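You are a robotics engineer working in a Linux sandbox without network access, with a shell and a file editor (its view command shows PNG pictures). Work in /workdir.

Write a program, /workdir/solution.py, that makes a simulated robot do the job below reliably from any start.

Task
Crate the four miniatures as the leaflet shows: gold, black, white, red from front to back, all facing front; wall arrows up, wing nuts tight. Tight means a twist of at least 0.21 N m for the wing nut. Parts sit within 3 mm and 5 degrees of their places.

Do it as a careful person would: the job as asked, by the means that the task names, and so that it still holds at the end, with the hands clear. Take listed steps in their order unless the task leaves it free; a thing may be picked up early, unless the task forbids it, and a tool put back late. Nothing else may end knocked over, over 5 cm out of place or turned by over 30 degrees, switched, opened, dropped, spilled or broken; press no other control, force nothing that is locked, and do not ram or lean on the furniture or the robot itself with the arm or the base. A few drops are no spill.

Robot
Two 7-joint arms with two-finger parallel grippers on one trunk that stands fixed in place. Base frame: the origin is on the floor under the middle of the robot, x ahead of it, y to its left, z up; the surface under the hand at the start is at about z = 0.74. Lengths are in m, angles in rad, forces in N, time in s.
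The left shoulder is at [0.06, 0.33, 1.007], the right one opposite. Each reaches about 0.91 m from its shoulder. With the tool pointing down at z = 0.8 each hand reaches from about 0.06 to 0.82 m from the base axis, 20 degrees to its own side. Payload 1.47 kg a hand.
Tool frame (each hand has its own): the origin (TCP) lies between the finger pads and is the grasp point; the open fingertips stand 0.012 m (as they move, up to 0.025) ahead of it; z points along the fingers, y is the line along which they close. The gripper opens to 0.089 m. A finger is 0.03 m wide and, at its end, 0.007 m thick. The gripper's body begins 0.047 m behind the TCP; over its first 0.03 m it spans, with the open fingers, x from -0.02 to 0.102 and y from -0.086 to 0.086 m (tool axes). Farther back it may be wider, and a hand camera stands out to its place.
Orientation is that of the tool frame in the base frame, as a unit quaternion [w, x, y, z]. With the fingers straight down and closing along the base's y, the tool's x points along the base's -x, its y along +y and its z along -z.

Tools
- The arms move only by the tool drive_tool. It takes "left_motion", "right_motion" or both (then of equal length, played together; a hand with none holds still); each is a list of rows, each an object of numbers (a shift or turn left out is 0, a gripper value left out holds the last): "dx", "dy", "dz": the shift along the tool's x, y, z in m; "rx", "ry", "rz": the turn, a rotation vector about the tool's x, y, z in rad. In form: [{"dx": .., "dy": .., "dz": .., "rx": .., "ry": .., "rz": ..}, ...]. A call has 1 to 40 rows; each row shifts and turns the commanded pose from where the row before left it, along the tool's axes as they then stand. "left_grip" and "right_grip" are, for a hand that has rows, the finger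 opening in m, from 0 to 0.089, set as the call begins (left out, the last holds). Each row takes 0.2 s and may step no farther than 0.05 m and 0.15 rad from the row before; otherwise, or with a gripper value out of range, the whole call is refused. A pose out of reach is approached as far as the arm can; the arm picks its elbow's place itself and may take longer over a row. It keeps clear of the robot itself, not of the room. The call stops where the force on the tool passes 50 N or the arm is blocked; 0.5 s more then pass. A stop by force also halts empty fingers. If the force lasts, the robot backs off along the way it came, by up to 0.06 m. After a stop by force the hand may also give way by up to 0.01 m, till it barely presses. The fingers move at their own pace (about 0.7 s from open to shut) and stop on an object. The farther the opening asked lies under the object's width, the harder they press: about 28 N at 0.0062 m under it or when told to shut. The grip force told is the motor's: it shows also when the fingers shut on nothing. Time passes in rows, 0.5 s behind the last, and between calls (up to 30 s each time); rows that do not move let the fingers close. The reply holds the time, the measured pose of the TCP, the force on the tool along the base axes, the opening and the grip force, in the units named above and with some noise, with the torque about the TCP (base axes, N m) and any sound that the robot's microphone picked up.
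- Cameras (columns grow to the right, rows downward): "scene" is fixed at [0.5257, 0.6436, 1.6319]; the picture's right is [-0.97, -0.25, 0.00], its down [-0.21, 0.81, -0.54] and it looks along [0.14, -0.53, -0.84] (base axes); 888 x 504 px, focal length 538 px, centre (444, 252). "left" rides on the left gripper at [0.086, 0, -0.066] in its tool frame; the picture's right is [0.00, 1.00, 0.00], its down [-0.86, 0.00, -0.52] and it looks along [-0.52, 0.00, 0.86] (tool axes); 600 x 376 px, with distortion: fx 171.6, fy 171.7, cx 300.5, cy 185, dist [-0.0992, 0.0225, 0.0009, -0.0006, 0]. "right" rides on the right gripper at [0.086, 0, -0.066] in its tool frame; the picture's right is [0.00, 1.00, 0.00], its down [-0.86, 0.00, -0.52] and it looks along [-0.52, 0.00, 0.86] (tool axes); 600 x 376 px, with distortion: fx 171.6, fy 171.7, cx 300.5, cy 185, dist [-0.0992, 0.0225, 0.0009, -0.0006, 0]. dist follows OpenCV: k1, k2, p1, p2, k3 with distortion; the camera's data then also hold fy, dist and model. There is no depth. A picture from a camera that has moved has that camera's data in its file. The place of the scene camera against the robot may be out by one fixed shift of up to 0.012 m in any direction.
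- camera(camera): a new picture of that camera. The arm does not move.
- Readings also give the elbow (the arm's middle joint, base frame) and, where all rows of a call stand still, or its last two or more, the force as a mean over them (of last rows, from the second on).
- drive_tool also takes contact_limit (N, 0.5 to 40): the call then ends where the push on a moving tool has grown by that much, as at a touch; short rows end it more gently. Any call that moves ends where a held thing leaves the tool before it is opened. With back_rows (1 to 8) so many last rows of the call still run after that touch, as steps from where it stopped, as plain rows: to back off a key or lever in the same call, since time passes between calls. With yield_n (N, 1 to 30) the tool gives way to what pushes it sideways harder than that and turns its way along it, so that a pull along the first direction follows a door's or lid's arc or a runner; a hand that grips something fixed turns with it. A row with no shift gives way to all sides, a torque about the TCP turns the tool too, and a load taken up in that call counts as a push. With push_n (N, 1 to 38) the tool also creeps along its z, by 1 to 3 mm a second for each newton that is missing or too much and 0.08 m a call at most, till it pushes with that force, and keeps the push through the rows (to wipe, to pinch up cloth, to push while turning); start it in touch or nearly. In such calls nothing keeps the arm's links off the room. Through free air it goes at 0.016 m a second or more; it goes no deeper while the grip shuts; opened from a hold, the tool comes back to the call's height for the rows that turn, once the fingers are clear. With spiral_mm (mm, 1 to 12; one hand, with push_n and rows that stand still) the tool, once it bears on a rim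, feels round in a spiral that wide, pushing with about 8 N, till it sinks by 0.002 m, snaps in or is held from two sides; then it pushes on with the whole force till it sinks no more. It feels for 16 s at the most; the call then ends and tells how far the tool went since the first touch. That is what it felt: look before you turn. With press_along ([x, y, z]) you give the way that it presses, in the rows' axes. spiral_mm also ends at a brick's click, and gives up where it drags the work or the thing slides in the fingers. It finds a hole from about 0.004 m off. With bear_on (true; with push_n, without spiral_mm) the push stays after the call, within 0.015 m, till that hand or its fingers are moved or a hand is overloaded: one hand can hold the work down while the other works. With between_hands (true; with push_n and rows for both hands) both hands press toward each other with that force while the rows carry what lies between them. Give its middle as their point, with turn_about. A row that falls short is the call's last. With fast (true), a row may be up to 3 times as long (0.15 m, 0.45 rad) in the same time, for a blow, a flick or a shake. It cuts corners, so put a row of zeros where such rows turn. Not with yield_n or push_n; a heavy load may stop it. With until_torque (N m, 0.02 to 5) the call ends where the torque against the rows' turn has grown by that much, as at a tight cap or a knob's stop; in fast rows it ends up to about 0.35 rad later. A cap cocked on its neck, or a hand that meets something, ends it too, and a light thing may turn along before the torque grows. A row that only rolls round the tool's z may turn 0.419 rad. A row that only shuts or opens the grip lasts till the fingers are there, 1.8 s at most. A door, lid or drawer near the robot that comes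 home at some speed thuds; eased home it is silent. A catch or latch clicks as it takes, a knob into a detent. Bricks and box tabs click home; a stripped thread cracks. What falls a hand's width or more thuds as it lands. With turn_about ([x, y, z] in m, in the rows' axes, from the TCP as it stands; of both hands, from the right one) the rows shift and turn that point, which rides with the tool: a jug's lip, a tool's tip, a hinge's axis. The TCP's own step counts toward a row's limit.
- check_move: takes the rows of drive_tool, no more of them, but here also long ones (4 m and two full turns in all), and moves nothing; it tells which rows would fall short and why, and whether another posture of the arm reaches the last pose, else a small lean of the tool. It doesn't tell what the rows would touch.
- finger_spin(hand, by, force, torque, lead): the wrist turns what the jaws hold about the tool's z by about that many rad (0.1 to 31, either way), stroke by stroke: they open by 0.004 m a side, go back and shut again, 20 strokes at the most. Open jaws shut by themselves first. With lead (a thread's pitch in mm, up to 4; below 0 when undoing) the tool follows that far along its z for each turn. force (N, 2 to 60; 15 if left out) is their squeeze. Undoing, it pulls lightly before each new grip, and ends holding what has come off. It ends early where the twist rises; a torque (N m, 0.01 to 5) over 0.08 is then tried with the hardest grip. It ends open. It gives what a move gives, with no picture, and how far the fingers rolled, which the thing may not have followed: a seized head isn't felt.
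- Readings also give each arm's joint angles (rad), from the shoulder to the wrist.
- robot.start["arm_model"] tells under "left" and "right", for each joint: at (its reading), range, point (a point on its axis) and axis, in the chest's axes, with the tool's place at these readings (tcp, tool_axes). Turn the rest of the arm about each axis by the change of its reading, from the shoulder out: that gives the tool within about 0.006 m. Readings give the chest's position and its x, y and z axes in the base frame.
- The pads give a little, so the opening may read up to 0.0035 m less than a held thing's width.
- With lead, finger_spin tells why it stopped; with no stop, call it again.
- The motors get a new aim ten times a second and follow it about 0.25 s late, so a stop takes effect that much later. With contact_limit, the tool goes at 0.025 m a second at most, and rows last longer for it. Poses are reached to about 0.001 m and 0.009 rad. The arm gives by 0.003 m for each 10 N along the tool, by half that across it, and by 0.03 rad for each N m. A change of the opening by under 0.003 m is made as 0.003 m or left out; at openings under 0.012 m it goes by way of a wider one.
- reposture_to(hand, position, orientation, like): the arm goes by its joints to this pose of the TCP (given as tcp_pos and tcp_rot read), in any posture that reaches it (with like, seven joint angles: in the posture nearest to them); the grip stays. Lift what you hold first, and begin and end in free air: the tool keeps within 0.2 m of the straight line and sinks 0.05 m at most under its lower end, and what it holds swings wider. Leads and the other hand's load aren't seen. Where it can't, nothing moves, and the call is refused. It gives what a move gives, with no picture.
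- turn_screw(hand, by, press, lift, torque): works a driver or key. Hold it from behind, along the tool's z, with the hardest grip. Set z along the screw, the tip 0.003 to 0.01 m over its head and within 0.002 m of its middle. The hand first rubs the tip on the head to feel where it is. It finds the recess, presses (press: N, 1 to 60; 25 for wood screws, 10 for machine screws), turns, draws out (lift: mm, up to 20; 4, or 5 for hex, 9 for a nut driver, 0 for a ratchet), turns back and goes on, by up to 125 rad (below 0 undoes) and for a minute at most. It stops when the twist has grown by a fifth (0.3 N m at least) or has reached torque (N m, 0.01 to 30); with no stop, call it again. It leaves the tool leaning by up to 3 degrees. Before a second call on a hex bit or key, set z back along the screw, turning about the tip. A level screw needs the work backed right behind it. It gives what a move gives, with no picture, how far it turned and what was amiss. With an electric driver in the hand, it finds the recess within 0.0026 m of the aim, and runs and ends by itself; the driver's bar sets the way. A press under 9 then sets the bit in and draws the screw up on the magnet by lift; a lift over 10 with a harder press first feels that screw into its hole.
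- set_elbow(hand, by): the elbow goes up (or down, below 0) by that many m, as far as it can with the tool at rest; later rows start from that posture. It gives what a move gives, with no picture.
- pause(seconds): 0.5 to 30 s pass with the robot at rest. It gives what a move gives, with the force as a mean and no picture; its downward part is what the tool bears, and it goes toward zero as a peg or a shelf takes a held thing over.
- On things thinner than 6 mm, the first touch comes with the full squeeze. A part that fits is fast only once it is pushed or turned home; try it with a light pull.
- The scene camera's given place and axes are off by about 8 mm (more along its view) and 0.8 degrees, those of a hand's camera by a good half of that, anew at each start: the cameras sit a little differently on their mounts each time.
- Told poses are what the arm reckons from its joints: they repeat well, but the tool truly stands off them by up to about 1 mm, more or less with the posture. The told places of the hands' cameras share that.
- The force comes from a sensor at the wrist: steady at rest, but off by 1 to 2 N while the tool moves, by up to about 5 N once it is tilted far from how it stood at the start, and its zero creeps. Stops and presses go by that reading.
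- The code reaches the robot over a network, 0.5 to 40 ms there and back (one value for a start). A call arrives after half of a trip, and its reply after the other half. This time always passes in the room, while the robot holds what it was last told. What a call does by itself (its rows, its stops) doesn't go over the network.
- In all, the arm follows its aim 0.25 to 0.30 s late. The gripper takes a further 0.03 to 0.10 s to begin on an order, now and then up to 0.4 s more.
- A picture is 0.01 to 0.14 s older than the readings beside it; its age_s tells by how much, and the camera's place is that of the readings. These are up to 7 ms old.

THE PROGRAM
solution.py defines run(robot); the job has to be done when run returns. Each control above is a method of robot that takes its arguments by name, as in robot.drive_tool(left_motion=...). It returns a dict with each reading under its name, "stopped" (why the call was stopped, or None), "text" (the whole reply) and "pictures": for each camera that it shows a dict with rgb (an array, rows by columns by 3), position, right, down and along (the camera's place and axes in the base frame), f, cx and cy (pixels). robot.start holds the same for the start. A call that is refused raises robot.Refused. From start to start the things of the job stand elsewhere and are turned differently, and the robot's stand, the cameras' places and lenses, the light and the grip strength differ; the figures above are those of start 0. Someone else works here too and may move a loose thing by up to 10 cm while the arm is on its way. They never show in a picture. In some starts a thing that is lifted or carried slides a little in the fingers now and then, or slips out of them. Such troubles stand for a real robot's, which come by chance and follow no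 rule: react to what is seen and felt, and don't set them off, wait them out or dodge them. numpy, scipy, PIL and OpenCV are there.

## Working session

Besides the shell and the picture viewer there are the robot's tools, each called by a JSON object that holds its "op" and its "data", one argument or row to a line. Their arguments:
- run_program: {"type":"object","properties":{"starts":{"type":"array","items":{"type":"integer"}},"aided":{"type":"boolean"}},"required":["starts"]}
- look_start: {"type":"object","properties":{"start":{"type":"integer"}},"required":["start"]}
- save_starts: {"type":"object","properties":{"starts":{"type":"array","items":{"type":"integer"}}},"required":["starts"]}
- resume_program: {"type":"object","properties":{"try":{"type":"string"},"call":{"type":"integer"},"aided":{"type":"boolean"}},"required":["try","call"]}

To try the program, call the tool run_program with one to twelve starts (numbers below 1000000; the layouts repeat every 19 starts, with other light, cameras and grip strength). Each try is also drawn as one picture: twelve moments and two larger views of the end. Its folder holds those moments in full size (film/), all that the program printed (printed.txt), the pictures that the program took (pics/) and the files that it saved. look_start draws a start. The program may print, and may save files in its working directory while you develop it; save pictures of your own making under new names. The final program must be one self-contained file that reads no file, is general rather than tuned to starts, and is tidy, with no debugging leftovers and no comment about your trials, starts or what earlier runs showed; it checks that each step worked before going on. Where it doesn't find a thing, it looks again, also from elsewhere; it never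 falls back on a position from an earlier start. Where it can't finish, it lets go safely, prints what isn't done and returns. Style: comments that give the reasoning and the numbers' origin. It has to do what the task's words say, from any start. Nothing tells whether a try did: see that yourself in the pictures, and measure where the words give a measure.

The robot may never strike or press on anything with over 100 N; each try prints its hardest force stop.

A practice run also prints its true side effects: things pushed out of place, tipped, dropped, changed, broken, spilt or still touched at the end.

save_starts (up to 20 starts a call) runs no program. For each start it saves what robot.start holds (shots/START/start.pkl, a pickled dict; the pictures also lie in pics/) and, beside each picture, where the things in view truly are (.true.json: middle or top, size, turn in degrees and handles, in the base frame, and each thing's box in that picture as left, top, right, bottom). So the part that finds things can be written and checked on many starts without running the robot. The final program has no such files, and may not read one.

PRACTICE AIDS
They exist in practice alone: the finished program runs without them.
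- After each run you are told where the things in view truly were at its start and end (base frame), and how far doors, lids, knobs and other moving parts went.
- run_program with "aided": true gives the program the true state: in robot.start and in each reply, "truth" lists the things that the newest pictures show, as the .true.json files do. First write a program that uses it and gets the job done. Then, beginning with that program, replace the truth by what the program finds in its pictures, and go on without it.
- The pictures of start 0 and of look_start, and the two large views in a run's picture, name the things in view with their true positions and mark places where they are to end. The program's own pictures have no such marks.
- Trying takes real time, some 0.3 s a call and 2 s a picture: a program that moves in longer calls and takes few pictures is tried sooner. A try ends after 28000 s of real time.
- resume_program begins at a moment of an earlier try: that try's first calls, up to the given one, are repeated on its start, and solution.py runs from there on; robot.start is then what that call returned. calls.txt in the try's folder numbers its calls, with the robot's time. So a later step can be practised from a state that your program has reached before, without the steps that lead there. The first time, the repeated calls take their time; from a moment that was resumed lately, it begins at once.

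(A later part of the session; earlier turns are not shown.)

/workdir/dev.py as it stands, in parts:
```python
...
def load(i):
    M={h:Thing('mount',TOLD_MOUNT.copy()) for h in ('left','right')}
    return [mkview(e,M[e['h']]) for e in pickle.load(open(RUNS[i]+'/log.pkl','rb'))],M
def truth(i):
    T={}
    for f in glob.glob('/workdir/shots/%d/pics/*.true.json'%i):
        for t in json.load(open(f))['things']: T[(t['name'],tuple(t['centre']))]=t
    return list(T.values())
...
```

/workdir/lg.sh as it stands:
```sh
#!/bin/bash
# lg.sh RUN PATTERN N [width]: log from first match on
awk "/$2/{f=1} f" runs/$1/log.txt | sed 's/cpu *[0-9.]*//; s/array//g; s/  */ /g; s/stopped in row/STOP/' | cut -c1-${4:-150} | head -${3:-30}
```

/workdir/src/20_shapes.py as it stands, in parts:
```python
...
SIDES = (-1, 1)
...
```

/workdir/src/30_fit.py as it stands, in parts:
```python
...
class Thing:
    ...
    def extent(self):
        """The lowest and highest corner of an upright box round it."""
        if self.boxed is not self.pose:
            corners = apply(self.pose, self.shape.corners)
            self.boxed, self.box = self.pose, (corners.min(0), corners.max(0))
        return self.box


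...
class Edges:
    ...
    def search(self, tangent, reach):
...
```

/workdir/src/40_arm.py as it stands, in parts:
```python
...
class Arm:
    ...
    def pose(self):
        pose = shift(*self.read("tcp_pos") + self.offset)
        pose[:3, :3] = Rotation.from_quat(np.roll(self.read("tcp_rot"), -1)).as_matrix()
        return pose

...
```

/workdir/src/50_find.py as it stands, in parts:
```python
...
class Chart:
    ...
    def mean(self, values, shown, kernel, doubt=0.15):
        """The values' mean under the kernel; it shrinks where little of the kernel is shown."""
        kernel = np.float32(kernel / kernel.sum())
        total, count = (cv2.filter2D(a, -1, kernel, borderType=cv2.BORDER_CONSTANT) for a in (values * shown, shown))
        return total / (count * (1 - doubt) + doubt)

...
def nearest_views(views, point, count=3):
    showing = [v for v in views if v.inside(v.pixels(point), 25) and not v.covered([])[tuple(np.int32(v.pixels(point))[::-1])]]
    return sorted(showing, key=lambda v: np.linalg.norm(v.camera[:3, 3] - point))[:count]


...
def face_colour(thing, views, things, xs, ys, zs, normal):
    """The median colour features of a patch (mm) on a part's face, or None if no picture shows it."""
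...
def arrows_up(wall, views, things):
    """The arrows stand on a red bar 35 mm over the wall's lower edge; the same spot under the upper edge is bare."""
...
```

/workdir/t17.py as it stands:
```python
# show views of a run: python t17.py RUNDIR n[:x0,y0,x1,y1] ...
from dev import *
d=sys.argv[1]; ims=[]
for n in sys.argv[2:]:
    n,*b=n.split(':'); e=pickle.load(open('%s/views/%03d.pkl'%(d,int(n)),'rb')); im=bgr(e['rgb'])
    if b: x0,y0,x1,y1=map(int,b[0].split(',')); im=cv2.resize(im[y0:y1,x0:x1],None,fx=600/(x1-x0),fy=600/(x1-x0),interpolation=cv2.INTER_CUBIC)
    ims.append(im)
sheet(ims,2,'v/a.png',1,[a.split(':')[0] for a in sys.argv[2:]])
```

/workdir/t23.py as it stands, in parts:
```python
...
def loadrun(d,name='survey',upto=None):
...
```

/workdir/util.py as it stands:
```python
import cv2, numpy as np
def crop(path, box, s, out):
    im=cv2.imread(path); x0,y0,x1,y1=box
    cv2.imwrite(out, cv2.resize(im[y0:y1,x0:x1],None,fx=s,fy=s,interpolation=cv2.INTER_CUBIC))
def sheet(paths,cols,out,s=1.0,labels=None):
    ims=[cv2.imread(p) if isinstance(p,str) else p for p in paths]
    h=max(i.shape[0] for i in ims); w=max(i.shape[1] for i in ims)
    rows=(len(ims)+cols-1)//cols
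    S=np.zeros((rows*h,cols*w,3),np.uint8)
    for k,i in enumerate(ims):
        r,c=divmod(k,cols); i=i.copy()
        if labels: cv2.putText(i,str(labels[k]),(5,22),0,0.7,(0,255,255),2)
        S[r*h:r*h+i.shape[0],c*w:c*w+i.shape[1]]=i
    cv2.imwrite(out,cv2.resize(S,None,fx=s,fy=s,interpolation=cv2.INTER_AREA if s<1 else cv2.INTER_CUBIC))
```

View /workdir/v/a.png

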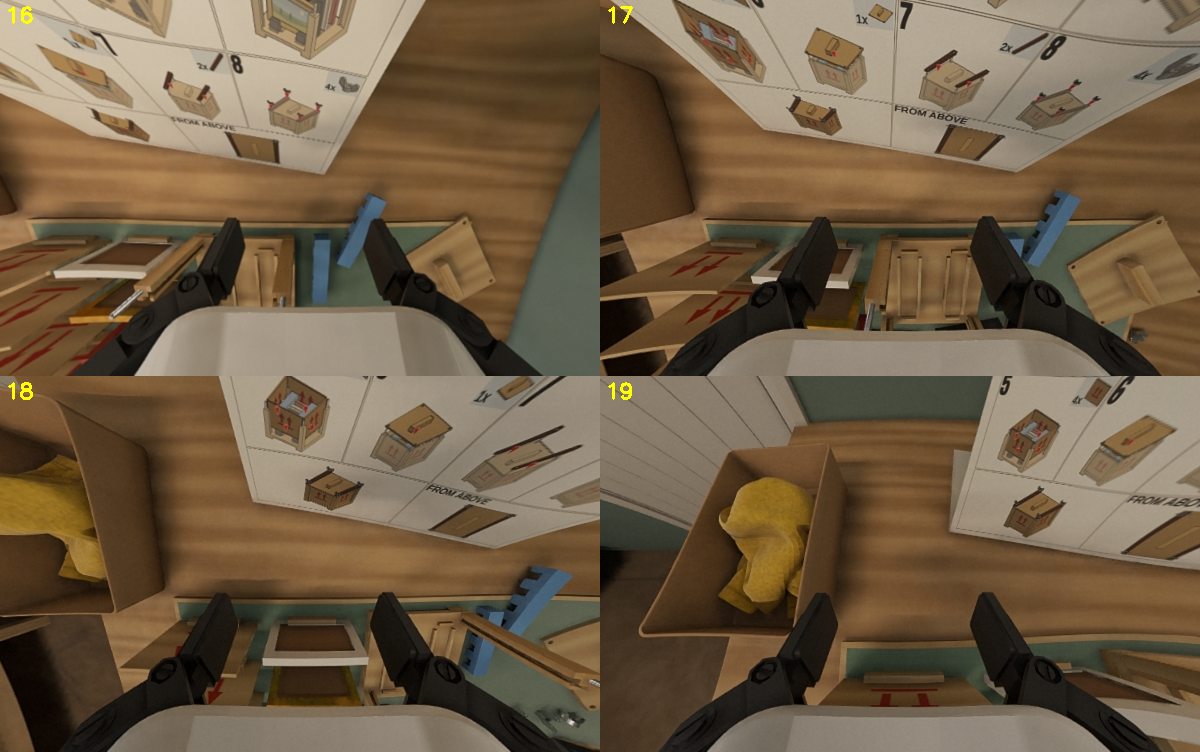

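```bash
cd /workdir && for s in 47 39 40; do echo == $s; grep -E "ASIDE nut|MOVE nut|shut|ground|TROUBLE|TIGHT" runs/022_start$s/log.txt | awk '/ASIDE nut|MOVE nut/{f=1;print;next} f&&/shut|ground|TROUBLE|TIGHT/{print; if(/shut/)f=0}' | sed 's/cpu *[0-9.]*//; s/  */ /g' | cut -c1-130 | head -24; done
```

```text
== 47
1010.1 ASIDE nut True right cost 10.0 from [ 636.83 -372.38 745.87] to [ 486.6 -134.85 752.33]
1023.0 ground [ 0.34 0.07 -0.47] [0.3 0.2 1.4]
1025.1 shut 32.0 [0.2 0.3 1.2] 23.0
1057.3 MOVE nut None right cost 0.0 lean 0 open 0.017 0.017 11 5 from [ 486.16 -134.74 756.83]
1071.3 shut 2.9 [0.1 0.4 5.7] 20.2
1240.1 ASIDE nut True right cost 6.7 from [ 573.96 -174.37 754.67] to [ 486.6 -134.85 752.33]
1253.8 shut 15.2 [3. 4.3 5.5] 22.3
1278.5 ASIDE nut True right cost 6.0 from [ 562.84 -252.53 754.75] to [ 486.6 -134.85 752.33]
1291.5 ground [-0.04 -0.25 -2.18] [-1.4 -1.4 2.7]
1293.8 shut 0.0 [-2.3 -1.4 3.6] 17.0
1317.6 ASIDE nut True right cost 6.7 from [ 583.4 -178.61 754.67] to [ 486.6 -134.85 752.33]
1332.1 shut 11.2 [-0.3 4.3 6.3] 22.8
1356.1 ASIDE nut True right cost 6.0 from [ 579.3 -258.33 754.75] to [ 486.6 -134.85 752.33]
1370.5 shut 0.0 [-2.5 -1.3 5.2] 16.8
1394.4 ASIDE nut True right cost 6.7 from [ 590.28 -186.13 754.68] to [ 486.6 -134.85 752.33]
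1408.8 shut 0.0 [3.2 3.3 5.3] 17.6
== 39
 959.0 ASIDE nut True right cost 6.0 from [ 490.3 -377.66 744.03] to [ 447.41 -134.53 750.82]
 972.2 ground [-0.04 0.13 -0.17] [-1.1 0.2 -0.5]
 974.5 shut 31.9 [-0.8 0.3 -1. ] 24.4
1002.6 MOVE nut None right cost 0.0 lean 0 open 0.017 0.017 10 5 from [ 445.29 -133.75 755.32]
1017.6 shut 13.6 [-0.7 0.3 -0.9] 23.8
1041.0 MOVE nut None right cost 0.0 lean 0 open 0.017 0.017 10 5 from [ 446.24 -133.89 755.32]
1055.5 shut 13.6 [-0.9 0.3 -1. ] 23.7
1078.9 MOVE nut None right cost 0.0 lean 0 open 0.017 0.017 10 5 from [ 446.93 -133.87 755.32]
1093.5 shut 13.6 [-0.9 0.6 -1.4] 23.6
1117.2 MOVE nut None right cost 0.0 lean 0 open 0.017 0.017 10 5 from [ 447.42 -133.94 755.32]
1131.7 shut 13.6 [-1. 0.5 -1.1] 24.0
1155.2 MOVE nut None right cost 0.0 lean 0 open 0.017 0.017 10 5 from [ 448.49 -133.99 755.32]
1169.8 shut 13.6 [-1.1 0.6 -1.1] 23.9
== 40
 911.5 ASIDE nut True right cost 6.0 from [ 425.74 -500.58 745.82] to [ 497.49 -234.61 752.23]
 925.2 shut 32.0 [2.2 0.4 3.8] 28.0
 959.6 MOVE nut None right cost 0.0 lean 0 open 0.017 0.017 10 5 from [ 496.23 -233.46 756.73]
 974.2 shut 13.7 [ 0.6 -0.4 0. ] 28.2
 997.6 MOVE nut None right cost 0.0 lean 0 open 0.017 0.017 5 5 from [ 496.54 -233.82 756.73]
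1010.6 shut 13.7 [ 0.5 -0.1 -0.4] 27.9
1033.5 MOVE nut None right cost 0.0 lean 0 open 0.017 0.017 10 5 from [ 496.23 -233.49 756.73]
1047.7 shut 2.9 [0.3 0.3 4.1] 24.8
1197.9 MOVE nut None right cost 0.0 lean 0 open 0.017 0.017 11 5 from [ 496.46 -233.13 756.72]
1211.9 shut 13.7 [ 0.7 0.1 -0.8] 28.2
1236.0 MOVE nut None right cost 0.0 lean 0 open 0.017 0.017 11 5 from [ 496.94 -233.47 756.73]
1250.2 shut 13.7 [ 1. 0. -1.1] 27.9
```

```bash
cd /workdir && cat t24.py; cat t21.py | head -30; python - <<'E'
import json,glob
for f in glob.glob('shots/0/pics/*scene*.true.json'):
    d=json.load(open(f)); print(d.keys())
    for t in d['things']: print({k:v for k,v in t.items() if k!='box'})
E
```

```text
from t23 import *
def cal(W,mount,targets,T,keys,things_free=()):
    f0,c0,l0,m0=W[0].focal.copy(),W[0].centre.copy(),W[0].lens.copy(),mount.pose
    P0=[t.pose for t in things_free]
    def setp(p):
        mount.pose=m0@nudge(p[:6]*1e-3)
        for v in W: v.focal=f0*(1+p[6]*1e-3); v.centre=c0+p[7:9]*.1; v.lens=l0+np.r_[p[9]*1e-3,0,0,0,0]
        for k,t in enumerate(things_free): t.pose=P0[k]@nudge(np.r_[p[10+3*k:12+3*k],0,0,0,p[12+3*k]]*1e-3)
    p=np.zeros(10+3*len(things_free)); use=list(range(6))+keys+list(range(10,len(p)))
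    for reach in (3,2,2):
        setp(p); G=[Edges(v,t,T,reach) for v in W for t in targets if t.kind!='gripper' or t is v.gripper]; G=[g for g in G if len(g.points)]
        for w in (1.5,1,.8):
            def acr(p):
                setp(p); return np.concatenate([((g.view.project(apply(g.view.to_camera(g.thing),g.points))-g.start)*g.normal).sum(1) for g in G])
            a=acr(p); J=np.array([acr(p+np.eye(len(p))[k]*.1)-a for k in use]).T*10; setp(p)
            m=[g.misfit(w) for g in G]; e=np.concatenate([x[0] for x in m]); wt=np.concatenate([x[1] for x in m])
            p[use]-=np.linalg.solve(J.T@(J*wt[:,None])+1e-3*np.eye(len(use)),J.T@(e*wt))
    setp(p); return p,wt.mean()
for d in sorted(glob.glob('runs/022_*')):
    out=[]
    for h in ('left','right'):
        s,M,T,view=loadrun(d); W=[v for v in [view(n) for n in range(2,14)] if v.hand==h]
        B,C=[[t for t in T if t.kind==k][0] for k in('board','crate')]
        dz=.749-B.pose[2,3]
        for t in T: t.pose=shift(z=dz)@t.pose
        for t in (B,C): t.pose=flat(*t.pose[:2,3],.749,yaw_of(t.pose))
        m0=M[h].pose; M[h].pose=shift(z=-dz)@m0
        p,w=cal(W,M[h],[B,C],T,[6,7,8,9],[B,C])
        dm=(M[h].pose[:3,3]-m0[:3,3])*1e3
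        # where the fingers then appear, relative to the model
        g=Thing('gripper',np.eye(4),W[0].gripper.shape); g.hand=h
        for v in W: v.gripper=g
        fit(W,[g],{g:(.003,.003,.003,0,0,0)},T,(4,3,2))
        out.append('%s dm%s f%+.1f%% c%s k1%+.3f fing%s'%(h[0],dm.round(1),p[6]/10,(p[7:9]*.1).round(1),p[9]*1e-3,(g.pose[:3,3]*1e3).round(1)))
    print(d[-2:],'%.1f'%(dz*1e3),*out)
from dev import *
for n in (0,3,8,9,12,15):
    s=pickle.load(open('runs/012_start%d/survey.pkl'%n,'rb'))
    P={d['kind']:d['pose'] for d in s['things']}
    print(n,'board',P['board'][:3,3]*1e3,'%.1f'%(yaw_of(P['board'])/DEG),'crate in board',as_six(inverse(P['board'])@P['crate'])[[0,1,5]]*(1e3,1e3,1/DEG),'edges',np.round(s['edges'],2))
st=pickle.load(open('shots/9/start.pkl','rb')); L=Linkage(st,'right'); print(L.shoulder,L.stretch,L.behind,L.beside)
dict_keys(['time_s', 'things'])
{'name': 'gold framed miniature', 'centre': [0.617, 0.22, 0.794], 'size': [0.132, 0.013, 0.09], 'yaw': -90.0, 'tilt': 0, 'foot_top_z': [0.749, 0.839]}
{'name': 'crate wall', 'centre': [0.697, 0.385, 0.805], 'size': [0.146, 0.005, 0.112], 'yaw': -90.0, 'tilt': 0, 'foot_top_z': [0.749, 0.861]}
{'name': 'black framed miniature', 'centre': [0.457, 0.22, 0.794], 'size': [0.132, 0.013, 0.09], 'yaw': -90.0, 'tilt': 0, 'foot_top_z': [0.749, 0.839]}
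{'name': 'crate wall', 'centre': [0.617, 0.385, 0.805], 'size': [0.146, 0.005, 0.112], 'yaw': -90.0, 'tilt': 0, 'foot_top_z': [0.749, 0.861]}
{'name': 'white framed miniature', 'centre': [0.697, 0.22, 0.794], 'size': [0.132, 0.013, 0.09], 'yaw': -90.0, 'tilt': 0, 'foot_top_z': [0.749, 0.839]}
{'name': 'crate wall', 'centre': [0.537, 0.385, 0.805], 'size': [0.146, 0.005, 0.112], 'yaw': -90.0, 'tilt': 0, 'foot_top_z': [0.749, 0.861]}
{'name': 'red framed miniature', 'centre': [0.537, 0.22, 0.794], 'size': [0.132, 0.013, 0.09], 'yaw': -90.0, 'tilt': 0, 'foot_top_z': [0.749, 0.839]}
{'name': 'crate wall', 'centre': [0.457, 0.385, 0.805], 'size': [0.146, 0.005, 0.112], 'yaw': -90.0, 'tilt': 0, 'foot_top_z': [0.749, 0.861]}
{'name': 'black foam comb', 'centre': [0.492, -0.1, 0.762], 'size': [0.026, 0.132, 0.026], 'yaw': -90.0, 'tilt': 0, 'foot_top_z': [0.749, 0.775]}
{'name': 'blue foam comb', 'centre': [0.657, -0.1, 0.761], 'size': [0.026, 0.132, 0.024], 'yaw': -90.0, 'tilt': 0, 'foot_top_z': [0.749, 0.773]}
{'name': 'lid batten', 'centre': [0.499, 0.035, 0.755], 'size': [0.018, 0.18, 0.012], 'yaw': 0.0, 'tilt': 0, 'foot_top_z': [0.749, 0.761]}
{'name': 'black foam comb', 'centre': [0.428, -0.275, 0.762], 'size': [0.026, 0.132, 0.026], 'yaw': -7.0, 'tilt': 0, 'foot_top_z': [0.749, 0.775]}
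{'name': 'blue foam comb', 'centre': [0.657, -0.158, 0.761], 'size': [0.026, 0.132, 0.024], 'yaw': -90.0, 'tilt': 0, 'foot_top_z': [0.749, 0.773]}
{'name': 'lid batten', 'centre': [0.408, 0.026, 0.754], 'size': [0.018, 0.18, 0.012], 'yaw': 14.0, 'tilt': 16, 'foot_top_z': [0.74, 0.768]}
{'name': 'crate lid', 'centre': [0.656, -0.368, 0.763], 'size': [0.178, 0.178, 0.028], 'yaw': 90.0, 'tilt': 0, 'foot_top_z': [0.749, 0.777]}
{'name': 'wing nut', 'centre': [0.599, -0.244, 0.756], 'size': [0.032, 0.014, 0.018], 'yaw': 169.0, 'tilt': 90, 'foot_top_z': [0.749, 0.763]}
```

```bash
cd /workdir && ./lg.sh 022_start48 "MOVE batten" 26 170; ls runs/022_start48; python - <<'E'
from t23 import *
import json
for t in truth(48%19):
    if 'batten' in t['name']: print(t['centre'],t['yaw'],t['tilt'],t['foot_top_z'])
for nm in('survey','step12'):
    s,M,T,view=loadrun('runs/022_start48',nm)
    for t in T:
        if t.kind=='batten': print(nm,t.middle*1e3,t.pose[:3,:3].T, t.extent[0][2],t.extent[1][2])
print([t for t in T if t.kind=='board'][0].pose[:3,3])
E
```

```text
 814.4 MOVE batten None right cost 0.0 lean 0 open 0.032 0.032 11 5 from [376.94 -65.67 751.99]
 823.7 confirm 0.87 158 [ 0.08 0.3 0.22 0.08 -0.05 -0.68] views [123]
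 829.5 down [ 0.18 0.03 -0.04 4.16 -0.16 -2.1 ] [-0.2 0. -0.4] None q3 0.04
 830.4 shut 18.1 [-0.2 -0.3 -0.3] 27.9
 841.2 watch True [-0.12 0.11 0.03]
 841.2 crate 0.80 495 0 [ 2.35 -0.38 0.47 -1.04 -0.1 0.92] views [124, 125]
 841.2 batten 0.78 305 [-0.48 -0.14 0.66 -3.38 2.38 -1.26]
 843.5 crate 0.82 488 0 [-0.12 -0.46 0.18 -0.79 -0.43 3.4 ] views [126, 127]
 843.5 batten 0.81 305 [-0.53 -0.06 0.4 -2.38 3.7 -1.07]
 851.5 stop [0.04 0.35 1.17] [0.2 0. 0.6]
 851.5 lowered [0.04 0.35 1.17] [0.2 0. 0.6] q3 0.05
 851.5 feel (0, 0)
 852.4 open [ 0.2 0. -0.5]
 856.0 crate 0.77 546 0 [ 0.19 0.03 0.53 -0.59 -0.38 -1.21] views [128, 129]
 856.0 batten 0.83 362 [ -0.38 80.98 139.85 2.52 -69.21 3138.15]
 856.0 PLACED batten off 0.9 mm 2.5 deg [535.29 115.74 892.01]
 856.0 SAVE step13
 856.0 MOVE batten None right cost 0.0 lean 0 open 0.023 0.032 5 5 from [303.21 110.04 748.08]
 865.4 confirm 0.75 119 [ -0.42 -1.41 3.16 47.97 -17.18 -9.1 ] views [130]
 871.4 down [ 0.85 0.3 -0.37 -2.89 -3.18 -4.52] [ 0.5 -0.1 -0.5] None q3 -0.03
 872.4 shut 14.1 [-5.2 -0.9 0.7] 27.8
 876.4 TROUBLE the batten has left the fingers [None, None] [0.0344, 0.0126]
 886.7 missing {'batten': 1}
 900.9 missing {'batten': 1}
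 907.3 missing {'batten': 1}
 907.3 SOUGHT batten [303.68 109.36 751.6 ] [] [131, 132, 133]
calls.txt
end.pkl
film
film.png
log.txt
pics
printed.txt
solution.py
step0.pkl
step1.pkl
step10.pkl
step11.pkl
step12.pkl
step13.pkl
step2.pkl
step3.pkl
step4.pkl
step5.pkl
step6.pkl
step7.pkl
step8.pkl
step9.pkl
survey.pkl
views
[0.399, 0.035, 0.755] 0.0 0 [0.749, 0.761]
[0.304, 0.111, 0.752] 173.0 21 [0.74, 0.765]
survey [398.24  34.5  751.89] [[-0.  1. -0.]
 [-1. -0.  0.]
 [ 0.  0.  1.]] 0.7457549704111066 0.7580317447005807
survey [303.21 110.04 748.08] [[ 0.1   0.99  0.03]
 [-0.94  0.1  -0.34]
 [-0.34  0.01  0.94]] 0.7366936177081804 0.7594646715320347
step12 [376.94 -65.67 751.99] [[-0.  1. -0.]
 [-1. -0.  0.]
 [ 0.  0.  1.]] 0.7458748654785831 0.7581091729766682
step12 [303.21 110.04 748.08] [[ 0.1   0.99  0.03]
 [-0.94  0.1  -0.34]
 [-0.34  0.01  0.94]] 0.7366936177081804 0.7594646715320347
[0.48 0.03 0.75]
```

```bash
cd /workdir && cat > t25.py <<'E'
# statistics from logs: t25.py RUNPREFIX
import glob,re,sys,numpy as np,collections
np.set_printoptions(precision=2,suppress=True,linewidth=170)
C=collections.defaultdict(list);H=collections.defaultdict(list);S=collections.defaultdict(list);CR=[]
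for d in sorted(glob.glob('runs/%s*'%sys.argv[1])):
    kind=None; held=False
    for l in open(d+'/log.txt'):
        m=re.search(r'(MOVE|ASIDE) (black comb|blue comb|\w+)',l)
        if m: kind=m.group(2)
        if ' shut ' in l: held=True
        if ' open [' in l: held=False
        m=re.search(r'    (confirm|crate|black comb|blue comb|miniature|wall|lid|batten) ([\d.]+) (\d+)[^\[]*\[([^\]]*)\]',l)
        if not m: continue
        v=np.r_[float(m.group(2)),int(m.group(3)),np.array(m.group(4).split(),float)]
        if m.group(1)=='confirm':
            C[kind].append(v)
            if v[0]<.55 or np.abs(v[2:5]).max()>3: print('conf',d[-2:],l[:6],kind,v)
        elif m.group(1)=='crate': CR.append(v)
        elif held:
            H[kind].append(v)
            if v[0]<.55 or np.abs(v[2:5]).max()>2.5 or abs(v[6])>35: print('hand',d[-2:],l[:6],kind,v)
        else:
            S[kind].append(v)
            if v[0]<.5: print('seat',d[-2:],l[:6],kind,v[:2])
for nm,D in(('confirm',C),('hand',H),('seat',S),('crate',{'':CR})):
    for k,v in D.items(): v=np.array(v); print(nm,k,len(v),'sup',np.percentile(v[:,0],[0,10,50]),'n',np.percentile(v[:,1],[0,50]),*(() if nm=='seat' else('mean',v[:,2:5].mean(0),'sd',v[:,2:5].std(0))))
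E
python t25.py 022
```

```text
hand 39  133.5 black comb [  0.64 180.     0.65   0.08   2.27   0.33 -55.72   0.75]
hand 39  138.3 black comb [  0.83 395.     0.16  -0.01   3.43   0.44  -5.17   2.41]
hand 39  148.6 black comb [  0.85 392.     0.2   -0.02   3.39  -0.3   -4.67   0.01]
hand 39  159.2 black comb [  0.85 392.     0.18   0.1    3.4    0.74  -4.45   0.81]
hand 39  252.3 miniature [  0.72 298.     0.68   0.11   3.88   0.39  -0.8    1.96]
hand 39  302.5 miniature [  0.69 245.     1.04   0.18   3.26   1.64  -9.47   1.37]
hand 39  315.6 miniature [  0.78 251.     0.5    0.05   6.26  -0.06  -2.98   1.6 ]
hand 39  370.3 miniature [  0.69 297.    -3.17   0.22  -1.67  -0.82  23.13   1.12]
hand 39  703.6 wall [  0.83 217.    -1.     0.08   6.3   -0.72   0.11  -1.51]
hand 43  106.3 black comb [  0.46 271.     0.85   0.14   1.52   2.88   2.63  -0.61]
hand 43  110.9 black comb [  0.44 408.     0.85   0.14   1.52   2.88   2.63  -0.61]
seat 43  120.9 black comb [  0.24 554.  ]
hand 43  331.9 miniature [  0.38 311.    -0.65   0.1   -0.14  -0.54   2.65   0.53]
hand 43  339.2 miniature [  0.36 311.    -0.65   0.1   -0.14  -0.54   2.65   0.53]
hand 43  352.5 miniature [  0.32 313.    -0.65   0.1   -0.14  -0.54   2.65   0.53]
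hand 43  366.1 miniature [  0.32 311.    -0.65   0.1   -0.14  -0.54   2.65   0.53]
hand 43  379.9 miniature [  0.33 311.    -0.65   0.1   -0.14  -0.54   2.65   0.53]
hand 43  393.5 miniature [  0.33 310.    -0.65   0.1   -0.14  -0.54   2.65   0.53]
hand 43  406.7 miniature [  0.37 309.    -0.65   0.1   -0.14  -0.54   2.65   0.53]
hand 43  420.0 miniature [  0.34 310.    -0.65   0.1   -0.14  -0.54   2.65   0.53]
hand 43  433.3 miniature [  0.35 310.    -0.65   0.1   -0.14  -0.54   2.65   0.53]
hand 43  447.4 miniature [  0.37 310.    -0.65   0.1   -0.14  -0.54   2.65   0.53]
hand 43  460.8 miniature [  0.36 310.    -0.65   0.1   -0.14  -0.54   2.65   0.53]
hand 43  474.3 miniature [  0.35 309.    -0.65   0.1   -0.14  -0.54   2.65   0.53]
hand 43  488.1 miniature [  0.35 310.    -0.65   0.1   -0.14  -0.54   2.65   0.53]
hand 43  493.8 miniature [  0.34 312.    -0.65   0.1   -0.14  -0.54   2.65   0.53]
hand 43  544.9 miniature [  0.81 145.     0.68   0.09  -3.03  -0.7   -7.18  -0.2 ]
hand 43  549.0 miniature [  0.34 314.     0.68   0.09  -3.03  -0.7   -7.18  -0.2 ]
hand 43  562.8 miniature [  0.33 313.     0.68   0.09  -3.03  -0.7   -7.18  -0.2 ]
hand 43  568.6 miniature [  0.35 313.     0.68   0.09  -3.03  -0.7   -7.18  -0.2 ]
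hand 43  574.5 miniature [  0.36 313.     0.68   0.09  -3.03  -0.7   -7.18  -0.2 ]
hand 43  580.2 miniature [  0.34 307.     0.68   0.09  -3.03  -0.7   -7.18  -0.2 ]
hand 43  586.0 miniature [  0.33 309.     0.68   0.09  -3.03  -0.7   -7.18  -0.2 ]
hand 43  591.8 miniature [  0.33 306.     0.68   0.09  -3.03  -0.7   -7.18  -0.2 ]
hand 43  597.5 miniature [  0.31 311.     0.68   0.09  -3.03  -0.7   -7.18  -0.2 ]
hand 43  603.4 miniature [  0.33 301.     0.68   0.09  -3.03  -0.7   -7.18  -0.2 ]
hand 43  609.2 miniature [  0.35 292.     0.68   0.09  -3.03  -0.7   -7.18  -0.2 ]
hand 43  614.7 miniature [  0.32 308.     0.68   0.09  -3.03  -0.7   -7.18  -0.2 ]
hand 43  620.5 miniature [  0.36 291.     0.68   0.09  -3.03  -0.7   -7.18  -0.2 ]
hand 43  626.3 miniature [  0.34 300.     0.68   0.09  -3.03  -0.7   -7.18  -0.2 ]
hand 43  632.1 miniature [  0.36 294.     0.68   0.09  -3.03  -0.7   -7.18  -0.2 ]
hand 43  686.2 miniature [  0.37 312.    -0.56  -0.57  -0.59  -5.06  11.06  -0.31]
hand 43  699.9 miniature [  0.36 309.    -0.56  -0.57  -0.59  -5.06  11.06  -0.31]
hand 43  713.1 miniature [  0.37 311.    -0.56  -0.57  -0.59  -5.06  11.06  -0.31]
hand 43  726.6 miniature [  0.4  312.    -0.56  -0.57  -0.59  -5.06  11.06  -0.31]
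hand 43  740.5 miniature [  0.39 313.    -0.56  -0.57  -0.59  -5.06  11.06  -0.31]
hand 43  746.3 miniature [  0.39 313.    -0.56  -0.57  -0.59  -5.06  11.06  -0.31]
hand 43  752.0 miniature [  0.4  312.    -0.56  -0.57  -0.59  -5.06  11.06  -0.31]
hand 43  757.5 miniature [  0.41 311.    -0.56  -0.57  -0.59  -5.06  11.06  -0.31]
hand 43  763.5 miniature [  0.38 312.    -0.56  -0.57  -0.59  -5.06  11.06  -0.31]
hand 43  769.2 miniature [  0.39 312.    -0.56  -0.57  -0.59  -5.06  11.06  -0.31]
hand 43  774.9 miniature [  0.41 311.    -0.56  -0.57  -0.59  -5.06  11.06  -0.31]
hand 43  780.7 miniature [  0.42 309.    -0.56  -0.57  -0.59  -5.06  11.06  -0.31]
hand 43  786.4 miniature [  0.39 307.    -0.56  -0.57  -0.59  -5.06  11.06  -0.31]
hand 43  792.3 miniature [  0.39 307.    -0.56  -0.57  -0.59  -5.06  11.06  -0.31]
hand 44  145.6 black comb [  0.78 181.    -0.84   0.03   3.48   0.25 -30.2   -2.38]
hand 44  151.0 black comb [  0.76 446.    -0.41  -0.02   5.15  -0.14 -20.    -3.3 ]
hand 45  149.3 black comb [  0.74 178.    -1.06  -0.02   3.28  -0.21 -13.99   0.06]
hand 45  431.9 miniature [  0.81 249.     0.09  -0.14   3.27  -0.56 -12.4    4.62]
hand 45  631.2 wall [  0.83 195.     0.56  -0.03   6.68   0.31   1.83   1.13]
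hand 45  634.7 wall [  0.83 294.     0.25  -0.03   7.57   0.94  11.18   1.15]
hand 45  686.7 wall [  0.84 164.     0.17  -0.03   3.04  -0.3   -7.51   0.1 ]
hand 45  689.5 wall [  0.82 239.    -0.25  -0.12   4.88   0.43  -7.8    0.77]
hand 45  784.8 wall [  0.78 180.    -0.09  -0.03   4.79   0.12  -5.14  -1.27]
hand 45  787.0 wall [  0.83 239.    -0.02  -0.12   5.39   1.45  -3.88  -0.99]
hand 47  257.0 miniature [  0.72  57.    -2.32  -0.19   3.66  -1.3  -55.56  -0.75]
hand 47  407.2 miniature [  0.66 234.    -0.03   0.49   4.8    1.44  27.84   5.44]
conf 47  434.2 blue comb [  0.64 106.    -1.65   4.32   0.28  -0.1    0.02 -21.25]
hand 47  470.9 blue comb [  0.81 287.    -0.11  -0.24   2.92   0.84 -19.36  -2.66]
hand 47  473.9 blue comb [  0.77 307.    -0.12  -0.19   2.69   1.77 -20.35  -0.92]
hand 47  899.6 batten [  0.8  321.     0.27   0.13   2.64   0.59  -5.51   6.3 ]
hand 47  902.0 batten [  0.8  309.     0.31   0.19   3.12   0.24  -6.7    6.1 ]
conf 47 1246.4 nut [  0.5  174.    -0.08  -0.03   1.45   1.1  -13.94  -0.07]
conf 47 1285.4 nut [  0.44 181.     0.93  -0.04   1.35   0.91 -81.56  -0.03]
conf 47 1324.7 nut [  0.53 174.    -0.1    0.07   1.53   0.23  13.63   0.02]
conf 47 1363.1 nut [  0.45 181.     0.71  -0.21   2.66   0.93 -86.83  -0.13]
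conf 47 1401.2 nut [  0.45 175.    -0.26   0.3    2.23   0.55 -27.89  -0.06]
conf 48  112.5 black comb [  0.15 326.     3.29   0.15  -0.09  -0.12   0.03  10.02]
hand 48  385.0 miniature [  0.86 124.    -1.76  -0.46   3.4   -3.14 -39.68   0.91]
conf 48  865.4 batten [  0.75 119.    -0.42  -1.41   3.16  47.97 -17.18  -9.1 ]
hand 49  317.8 miniature [  0.79 125.     2.67   0.17  -2.31   0.07   3.95  -0.02]
hand 49  322.6 miniature [  0.66 295.     2.12  -0.01  -2.53   0.84  14.62   0.29]
conf 53  118.4 black comb [  0.75 434.     0.8   -1.33  -3.51 -31.03  -5.33  -0.32]
confirm black comb 25 sup [0.15 0.71 0.82] n [305. 326.] mean [-0.26 -0.03 -0.3 ] sd [0.9  0.49 0.78]
confirm batten 26 sup [0.75 0.75 0.84] n [119. 158.] mean [-0.12 -0.24 -0.11] sd [0.76 0.37 0.73]
confirm miniature 39 sup [0.56 0.69 0.78] n [ 98. 149.] mean [-0.52  0.08  0.41] sd [0.81 0.32 0.26]
confirm blue comb 18 sup [0.64 0.84 0.91] n [106. 129.] mean [-0.67  0.17  0.27] sd [0.38 1.14 0.42]
confirm wall 29 sup [0.55 0.64 0.77] n [102. 106.] mean [-0.25  0.08 -0.11] sd [0.89 0.28 0.12]
confirm lid 8 sup [0.77 0.77 0.81] n [324.  349.5] mean [-0.05 -0.09  1.02] sd [0.88 0.64 0.9 ]
confirm nut 24 sup [0.44 0.47 0.72] n [ 95. 151.] mean [-0.67  0.1   0.27] sd [0.73 0.71 0.95]
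hand black comb 52 sup [0.44 0.65 0.76] n [166. 288.] mean [-0.28  0.05  0.46] sd [0.52 0.12 1.5 ]
hand miniature 115 sup [0.31 0.34 0.71] n [ 57. 292.] mean [-0.03  0.01 -0.48] sd [0.78 0.3  1.61]
hand blue comb 28 sup [0.73 0.79 0.84] n [249.  286.5] mean [-0.03 -0.06  0.85] sd [0.48 0.12 0.94]
hand wall 60 sup [0.58 0.71 0.78] n [157.  228.5] mean [-0.04 -0.04  0.11] sd [0.51 0.14 2.17]
hand lid 16 sup [0.68 0.69 0.73] n [693. 705.] mean [ 0.09  0.09 -0.23] sd [0.72 0.23 0.24]
hand batten 50 sup [0.66 0.71 0.74] n [274. 305.] mean [ 0.12 -0.04  0.45] sd [0.53 0.09 0.92]
seat black comb 23 sup [0.24 0.7  0.76] n [503. 548.]
seat miniature 35 sup [0.66 0.69 0.79] n [218. 288.]
seat blue comb 14 sup [0.75 0.77 0.86] n [245.  288.5]
seat wall 38 sup [0.67 0.75 0.9 ] n [100.  199.5]
seat lid 9 sup [0.62 0.64 0.7 ] n [671. 852.]
seat batten 11 sup [0.71 0.73 0.81] n [308. 360.]
crate  474 sup [0.5  0.64 0.73] n [  28. 2250.] mean [ 0.1   0.01 -0.06] sd [0.75 0.47 0.39]
```

```bash
cd /workdir && cat > t26.py <<'E'
from t23 import *
import dev
for d in sorted(glob.glob('runs/022_*'))+sorted(glob.glob('runs/012_*')):
    s,M,T,view=loadrun(d); V=[view(n) for n in range(2,min(16,s['n']))]
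    F=[t for t in T if t.kind=='miniature']; row=[]
    for f in F:
        near=nearest_views(V,f.middle,4)
        c=face_colour(f,near,T,range(-55,56,10),(-2,0,2),(90,),(0,0,1))
        vs=[face_colour(f,near,T,range(-40,41,10),(5*s,),(56,62,68),(0,s,0)) for s in SIDES]
        row.append('%s %s'%(c.round(1),' '.join('  - ' if x is None else '%.2f'%(x[1]-x[2]) for x in vs)))
    print(d[-2:],*row,[arrows_up(w,nearest_views(V,w.middle,4),T) and 1 for w in T if w.kind=='wall'])
E
python t26.py | sed 's/  */ /g'
```

```text
39 [-0.3 0.2 0.1] - 0.78 [-0.7 1.2 0. ] - 0.83 [-0. 0.5 -1. ] - - [0.7 0.2 0.1] -0.23 - [1, 1, None, None]
40 [-0.1 0.2 0.1] - 0.73 [-0.4 1.1 0.1] - 0.78 [ 0.3 0.4 -0.8] - - [0.7 0.2 0.1] -0.25 - [1, 1, None, None]
42 [0.3 0.2 0.1] - 0.67 [-0.5 1.1 0. ] - 0.68 [ 0.1 0.5 -0.9] - - [0.7 0.2 0.1] -0.26 - [1, 1, None, 1]
43 [0.4 0.2 0.1] - 0.73 [-0.2 1. 0.1] - 0.74 [ 0.2 0.5 -1. ] - - [0.8 0.2 0.1] -0.31 - [1, 1, None, 1]
44 [0.3 0.2 0.1] - 0.70 [-0.1 0.9 0.1] - 0.72 [ 0.1 0.5 -0.9] - - [0.8 0.2 0.1] -0.31 - [1, 1, None, 1]
45 [-0.2 0.3 0.1] - 0.74 [-0.6 1.1 0.1] - 0.77 [ 0.3 0.4 -0.8] - - [0.7 0.2 0.1] -0.25 - [1, 1, None, 1]
47 [-0.5 0.3 0.1] - 0.80 [-0.5 1.2 0.1] - 0.85 [-0. 0.5 -1. ] - - [0.7 0.2 0.1] -0.20 - [1, 1, None, None]
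48 [-0.4 0.3 0.1] - 0.81 [-0.5 1.2 0.1] - 0.86 [ 0.1 0.5 -0.9] - - [0.7 0.2 0.1] -0.21 - [1, 1, None, None]
49 [-0.1 0.2 0.1] - 0.74 [-0.6 1.2 0.1] - 0.76 [ 0.1 0.5 -0.9] - - [0.8 0.2 0.1] -0.23 - [1, 1, None, None]
51 [-0.1 0.2 0.1] - 0.79 [-0.5 1. 0.1] - 0.89 [ 0. 0.5 -1. ] - - [0.6 0.2 0.1] -0.24 - [1, 1, None, None]
52 [-0.2 0.2 0.1] - 0.73 [-0.4 1. 0.1] - 0.79 [ 0.1 0.4 -0.9] - - [0.6 0.1 0.2] -0.26 - [1, 1, None, None]
53 [0.1 0.2 0.1] - 0.67 [-0.4 1. 0.1] - 0.69 [ 0.2 0.4 -0.8] - - [0.6 0.1 0.2] -0.24 - [1, 1, None, None]
t0 [0.1 0.2 0.1] - 0.69 [-0.6 1.2 0. ] - 0.72 [ 0.1 0.5 -1. ] - - [0.8 0.1 0.2] -0.28 - [1, 1, None, 1]
12 [-0.3 0.2 0.1] - 0.78 [-0.4 1.1 0.1] - 0.86 [ 0.2 0.5 -0.9] - - [0.8 0.2 0.1] -0.26 - [1, 1, None, 1]
15 [-0.5 0.2 0.1] - 0.80 [-0.6 1.2 0.1] - 0.91 [-0.1 0.5 -1. ] - - [0.6 0.2 0.1] -0.24 - [1, 1, None, None]
t3 [-0.2 0.2 0.1] - 0.75 [-0.2 0.9 0.1] - 0.77 [ 0.3 0.4 -0.9] - - [0.8 0.1 0.2] -0.25 - [1, 1, None, None]
t8 [-0.1 0.3 0. ] - 0.72 [-0.2 1. 0. ] - 0.78 [ 0.2 0.5 -1. ] - - [0.7 0.2 0.1] -0.18 - [1, 1, None, None]
t9 [-0.2 0.2 0.1] - 0.71 [-0.3 1.1 0.1] - 0.73 [ 0.3 0.4 -0.8] - - [0.6 0.1 0.2] -0.25 - [1, 1, None, None]
```

```bash
cd /workdir && ./lg.sh 022_start40 "^1033.5" 30 150; grep -A8 "^1071.3" runs/022_start47/log.txt | cut -c1-140
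```

```text
1033.5 closer 0.41 [ 496.15 -233.87 756.99] -> [ 496.23 -233.49 757.15] x [ 0.71 0.71 -0. ] z [ 0.01 -0. 1. ] [157, 158, 159]
1033.5 MOVE nut None right cost 0.0 lean 0 open 0.017 0.017 10 5 from [ 496.23 -233.49 756.73]
1040.5 confirm 0.70 151 [-0.99 0.07 -0.13 -0.41 -0.11 20.62] views [160]
1046.5 down [ 0.2 -0.22 0.06 2.19 1.81 0.65] [ 0.7 -0.3 -1. ] None q3 0.03
1047.7 shut 2.9 [0.3 0.3 4.1] 24.8
1055.2 crate 0.70 61 0 [ 1.51 1.02 0.02 -0.11 -0.12 -20.78] views [161]
1057.6 crate 0.50 36 0 [0. 0. 0. 0. 0. 0.] views [162]
1065.1 stop [ 0.32 -0.35 7.51] [-0.2 0.3 0.8]
1065.1 lowered [ 0.32 -0.35 7.51] [-0.2 0.3 0.8] q3 0.20
1067.5 crate 0.50 43 0 [0. 0. 0. 0. 0. 0.] views [163]
1071.8 stop [-0.11 0.08 7.31] [-0.1 0. 0.5]
1071.8 lowered [-0.11 0.08 7.31] [-0.1 0. 0.5] q3 0.20
1074.2 crate 0.50 36 0 [0. 0. 0. 0. 0. 0.] views [164]
1078.6 stop [-0.14 -0.08 7.04] [0.3 0.6 0.5]
1078.6 lowered [-0.14 -0.08 7.04] [0.3 0.6 0.5] q3 0.20
1081.0 crate 0.50 42 0 [0. 0. 0. 0. 0. 0.] views [165]
1083.7 stop [0.04 0.09 7.15] [0.4 0.1 0. ]
1083.7 lowered [0.04 0.09 7.15] [0.4 0.1 0. ] q3 0.20
1086.1 crate 0.50 38 0 [0. 0. 0. 0. 0. 0.] views [166]
1090.1 stop [0.06 0.15 7.55] [0.5 0.1 0. ]
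1090.1 lowered [0.06 0.15 7.55] [0.5 0.1 0. ] q3 0.20
1092.5 crate 0.50 32 0 [0. 0. 0. 0. 0. 0.] views [167]
1100.0 stop [-0.47 0.4 7.64] [ 0.4 -0.1 -0.2]
1100.0 lowered [-0.47 0.4 7.64] [ 0.4 -0.1 -0.2] q3 0.20
1102.4 crate 0.50 39 0 [0. 0. 0. 0. 0. 0.] views [168]
1105.2 stop [ 0.44 -0.09 7.16] [ 0.2 -0.3 0.6]
1105.2 lowered [ 0.44 -0.09 7.16] [ 0.2 -0.3 0.6] q3 0.20
1107.5 crate 0.50 36 0 [0. 0. 0. 0. 0. 0.] views [169]
1110.3 stop [0.17 0.13 7.37] [-0.1 0.1 0.4]
1110.3 lowered [0.17 0.13 7.37] [-0.1 0.1 0.4] q3 0.20
1071.3 cpu 55.5    shut 2.9 [0.1 0.4 5.7] 20.2
1079.0 cpu 55.8    crate 0.61 53 0 [-0.37 -1.21  0.2   0.05  0.13 -1.58] views [154]
1081.4 cpu 56.0    crate 0.50 28 0 [0. 0. 0. 0. 0. 0.] views [155]
1090.2 cpu 56.0    stop [-0.59  0.81  1.02] [0.3 0.3 0.2]
1090.2 cpu 56.0    lowered [-0.59  0.81  1.02] [0.3 0.3 0.2] q3 0.04
1090.2 cpu 56.0    feel (0, 0)
1094.5 cpu 56.0    started [494.11   1.38 940.21] [ 0.1 -0.4  4.2] [-0.08  0.04  0.05] 0.0032 None
1095.4 cpu 56.0    open [0.4 0.4 1.1]
1101.2 cpu 56.1    crate 0.50 52 0 [0. 0. 0. 0. 0. 0.] views [156]
```

```bash
cd /workdir && python t17.py runs/022_start40 161 162:200,130,400,255 && cp v/a.png v/b.png && python t17.py runs/022_start47 154 155:200,130,400,255 && python -c "
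import cv2,numpy as np
cv2.imwrite('v/a.png',np.vstack([cv2.imread('v/b.png'),cv2.imread('v/a.png')]))"
```

```text
(no output)
```

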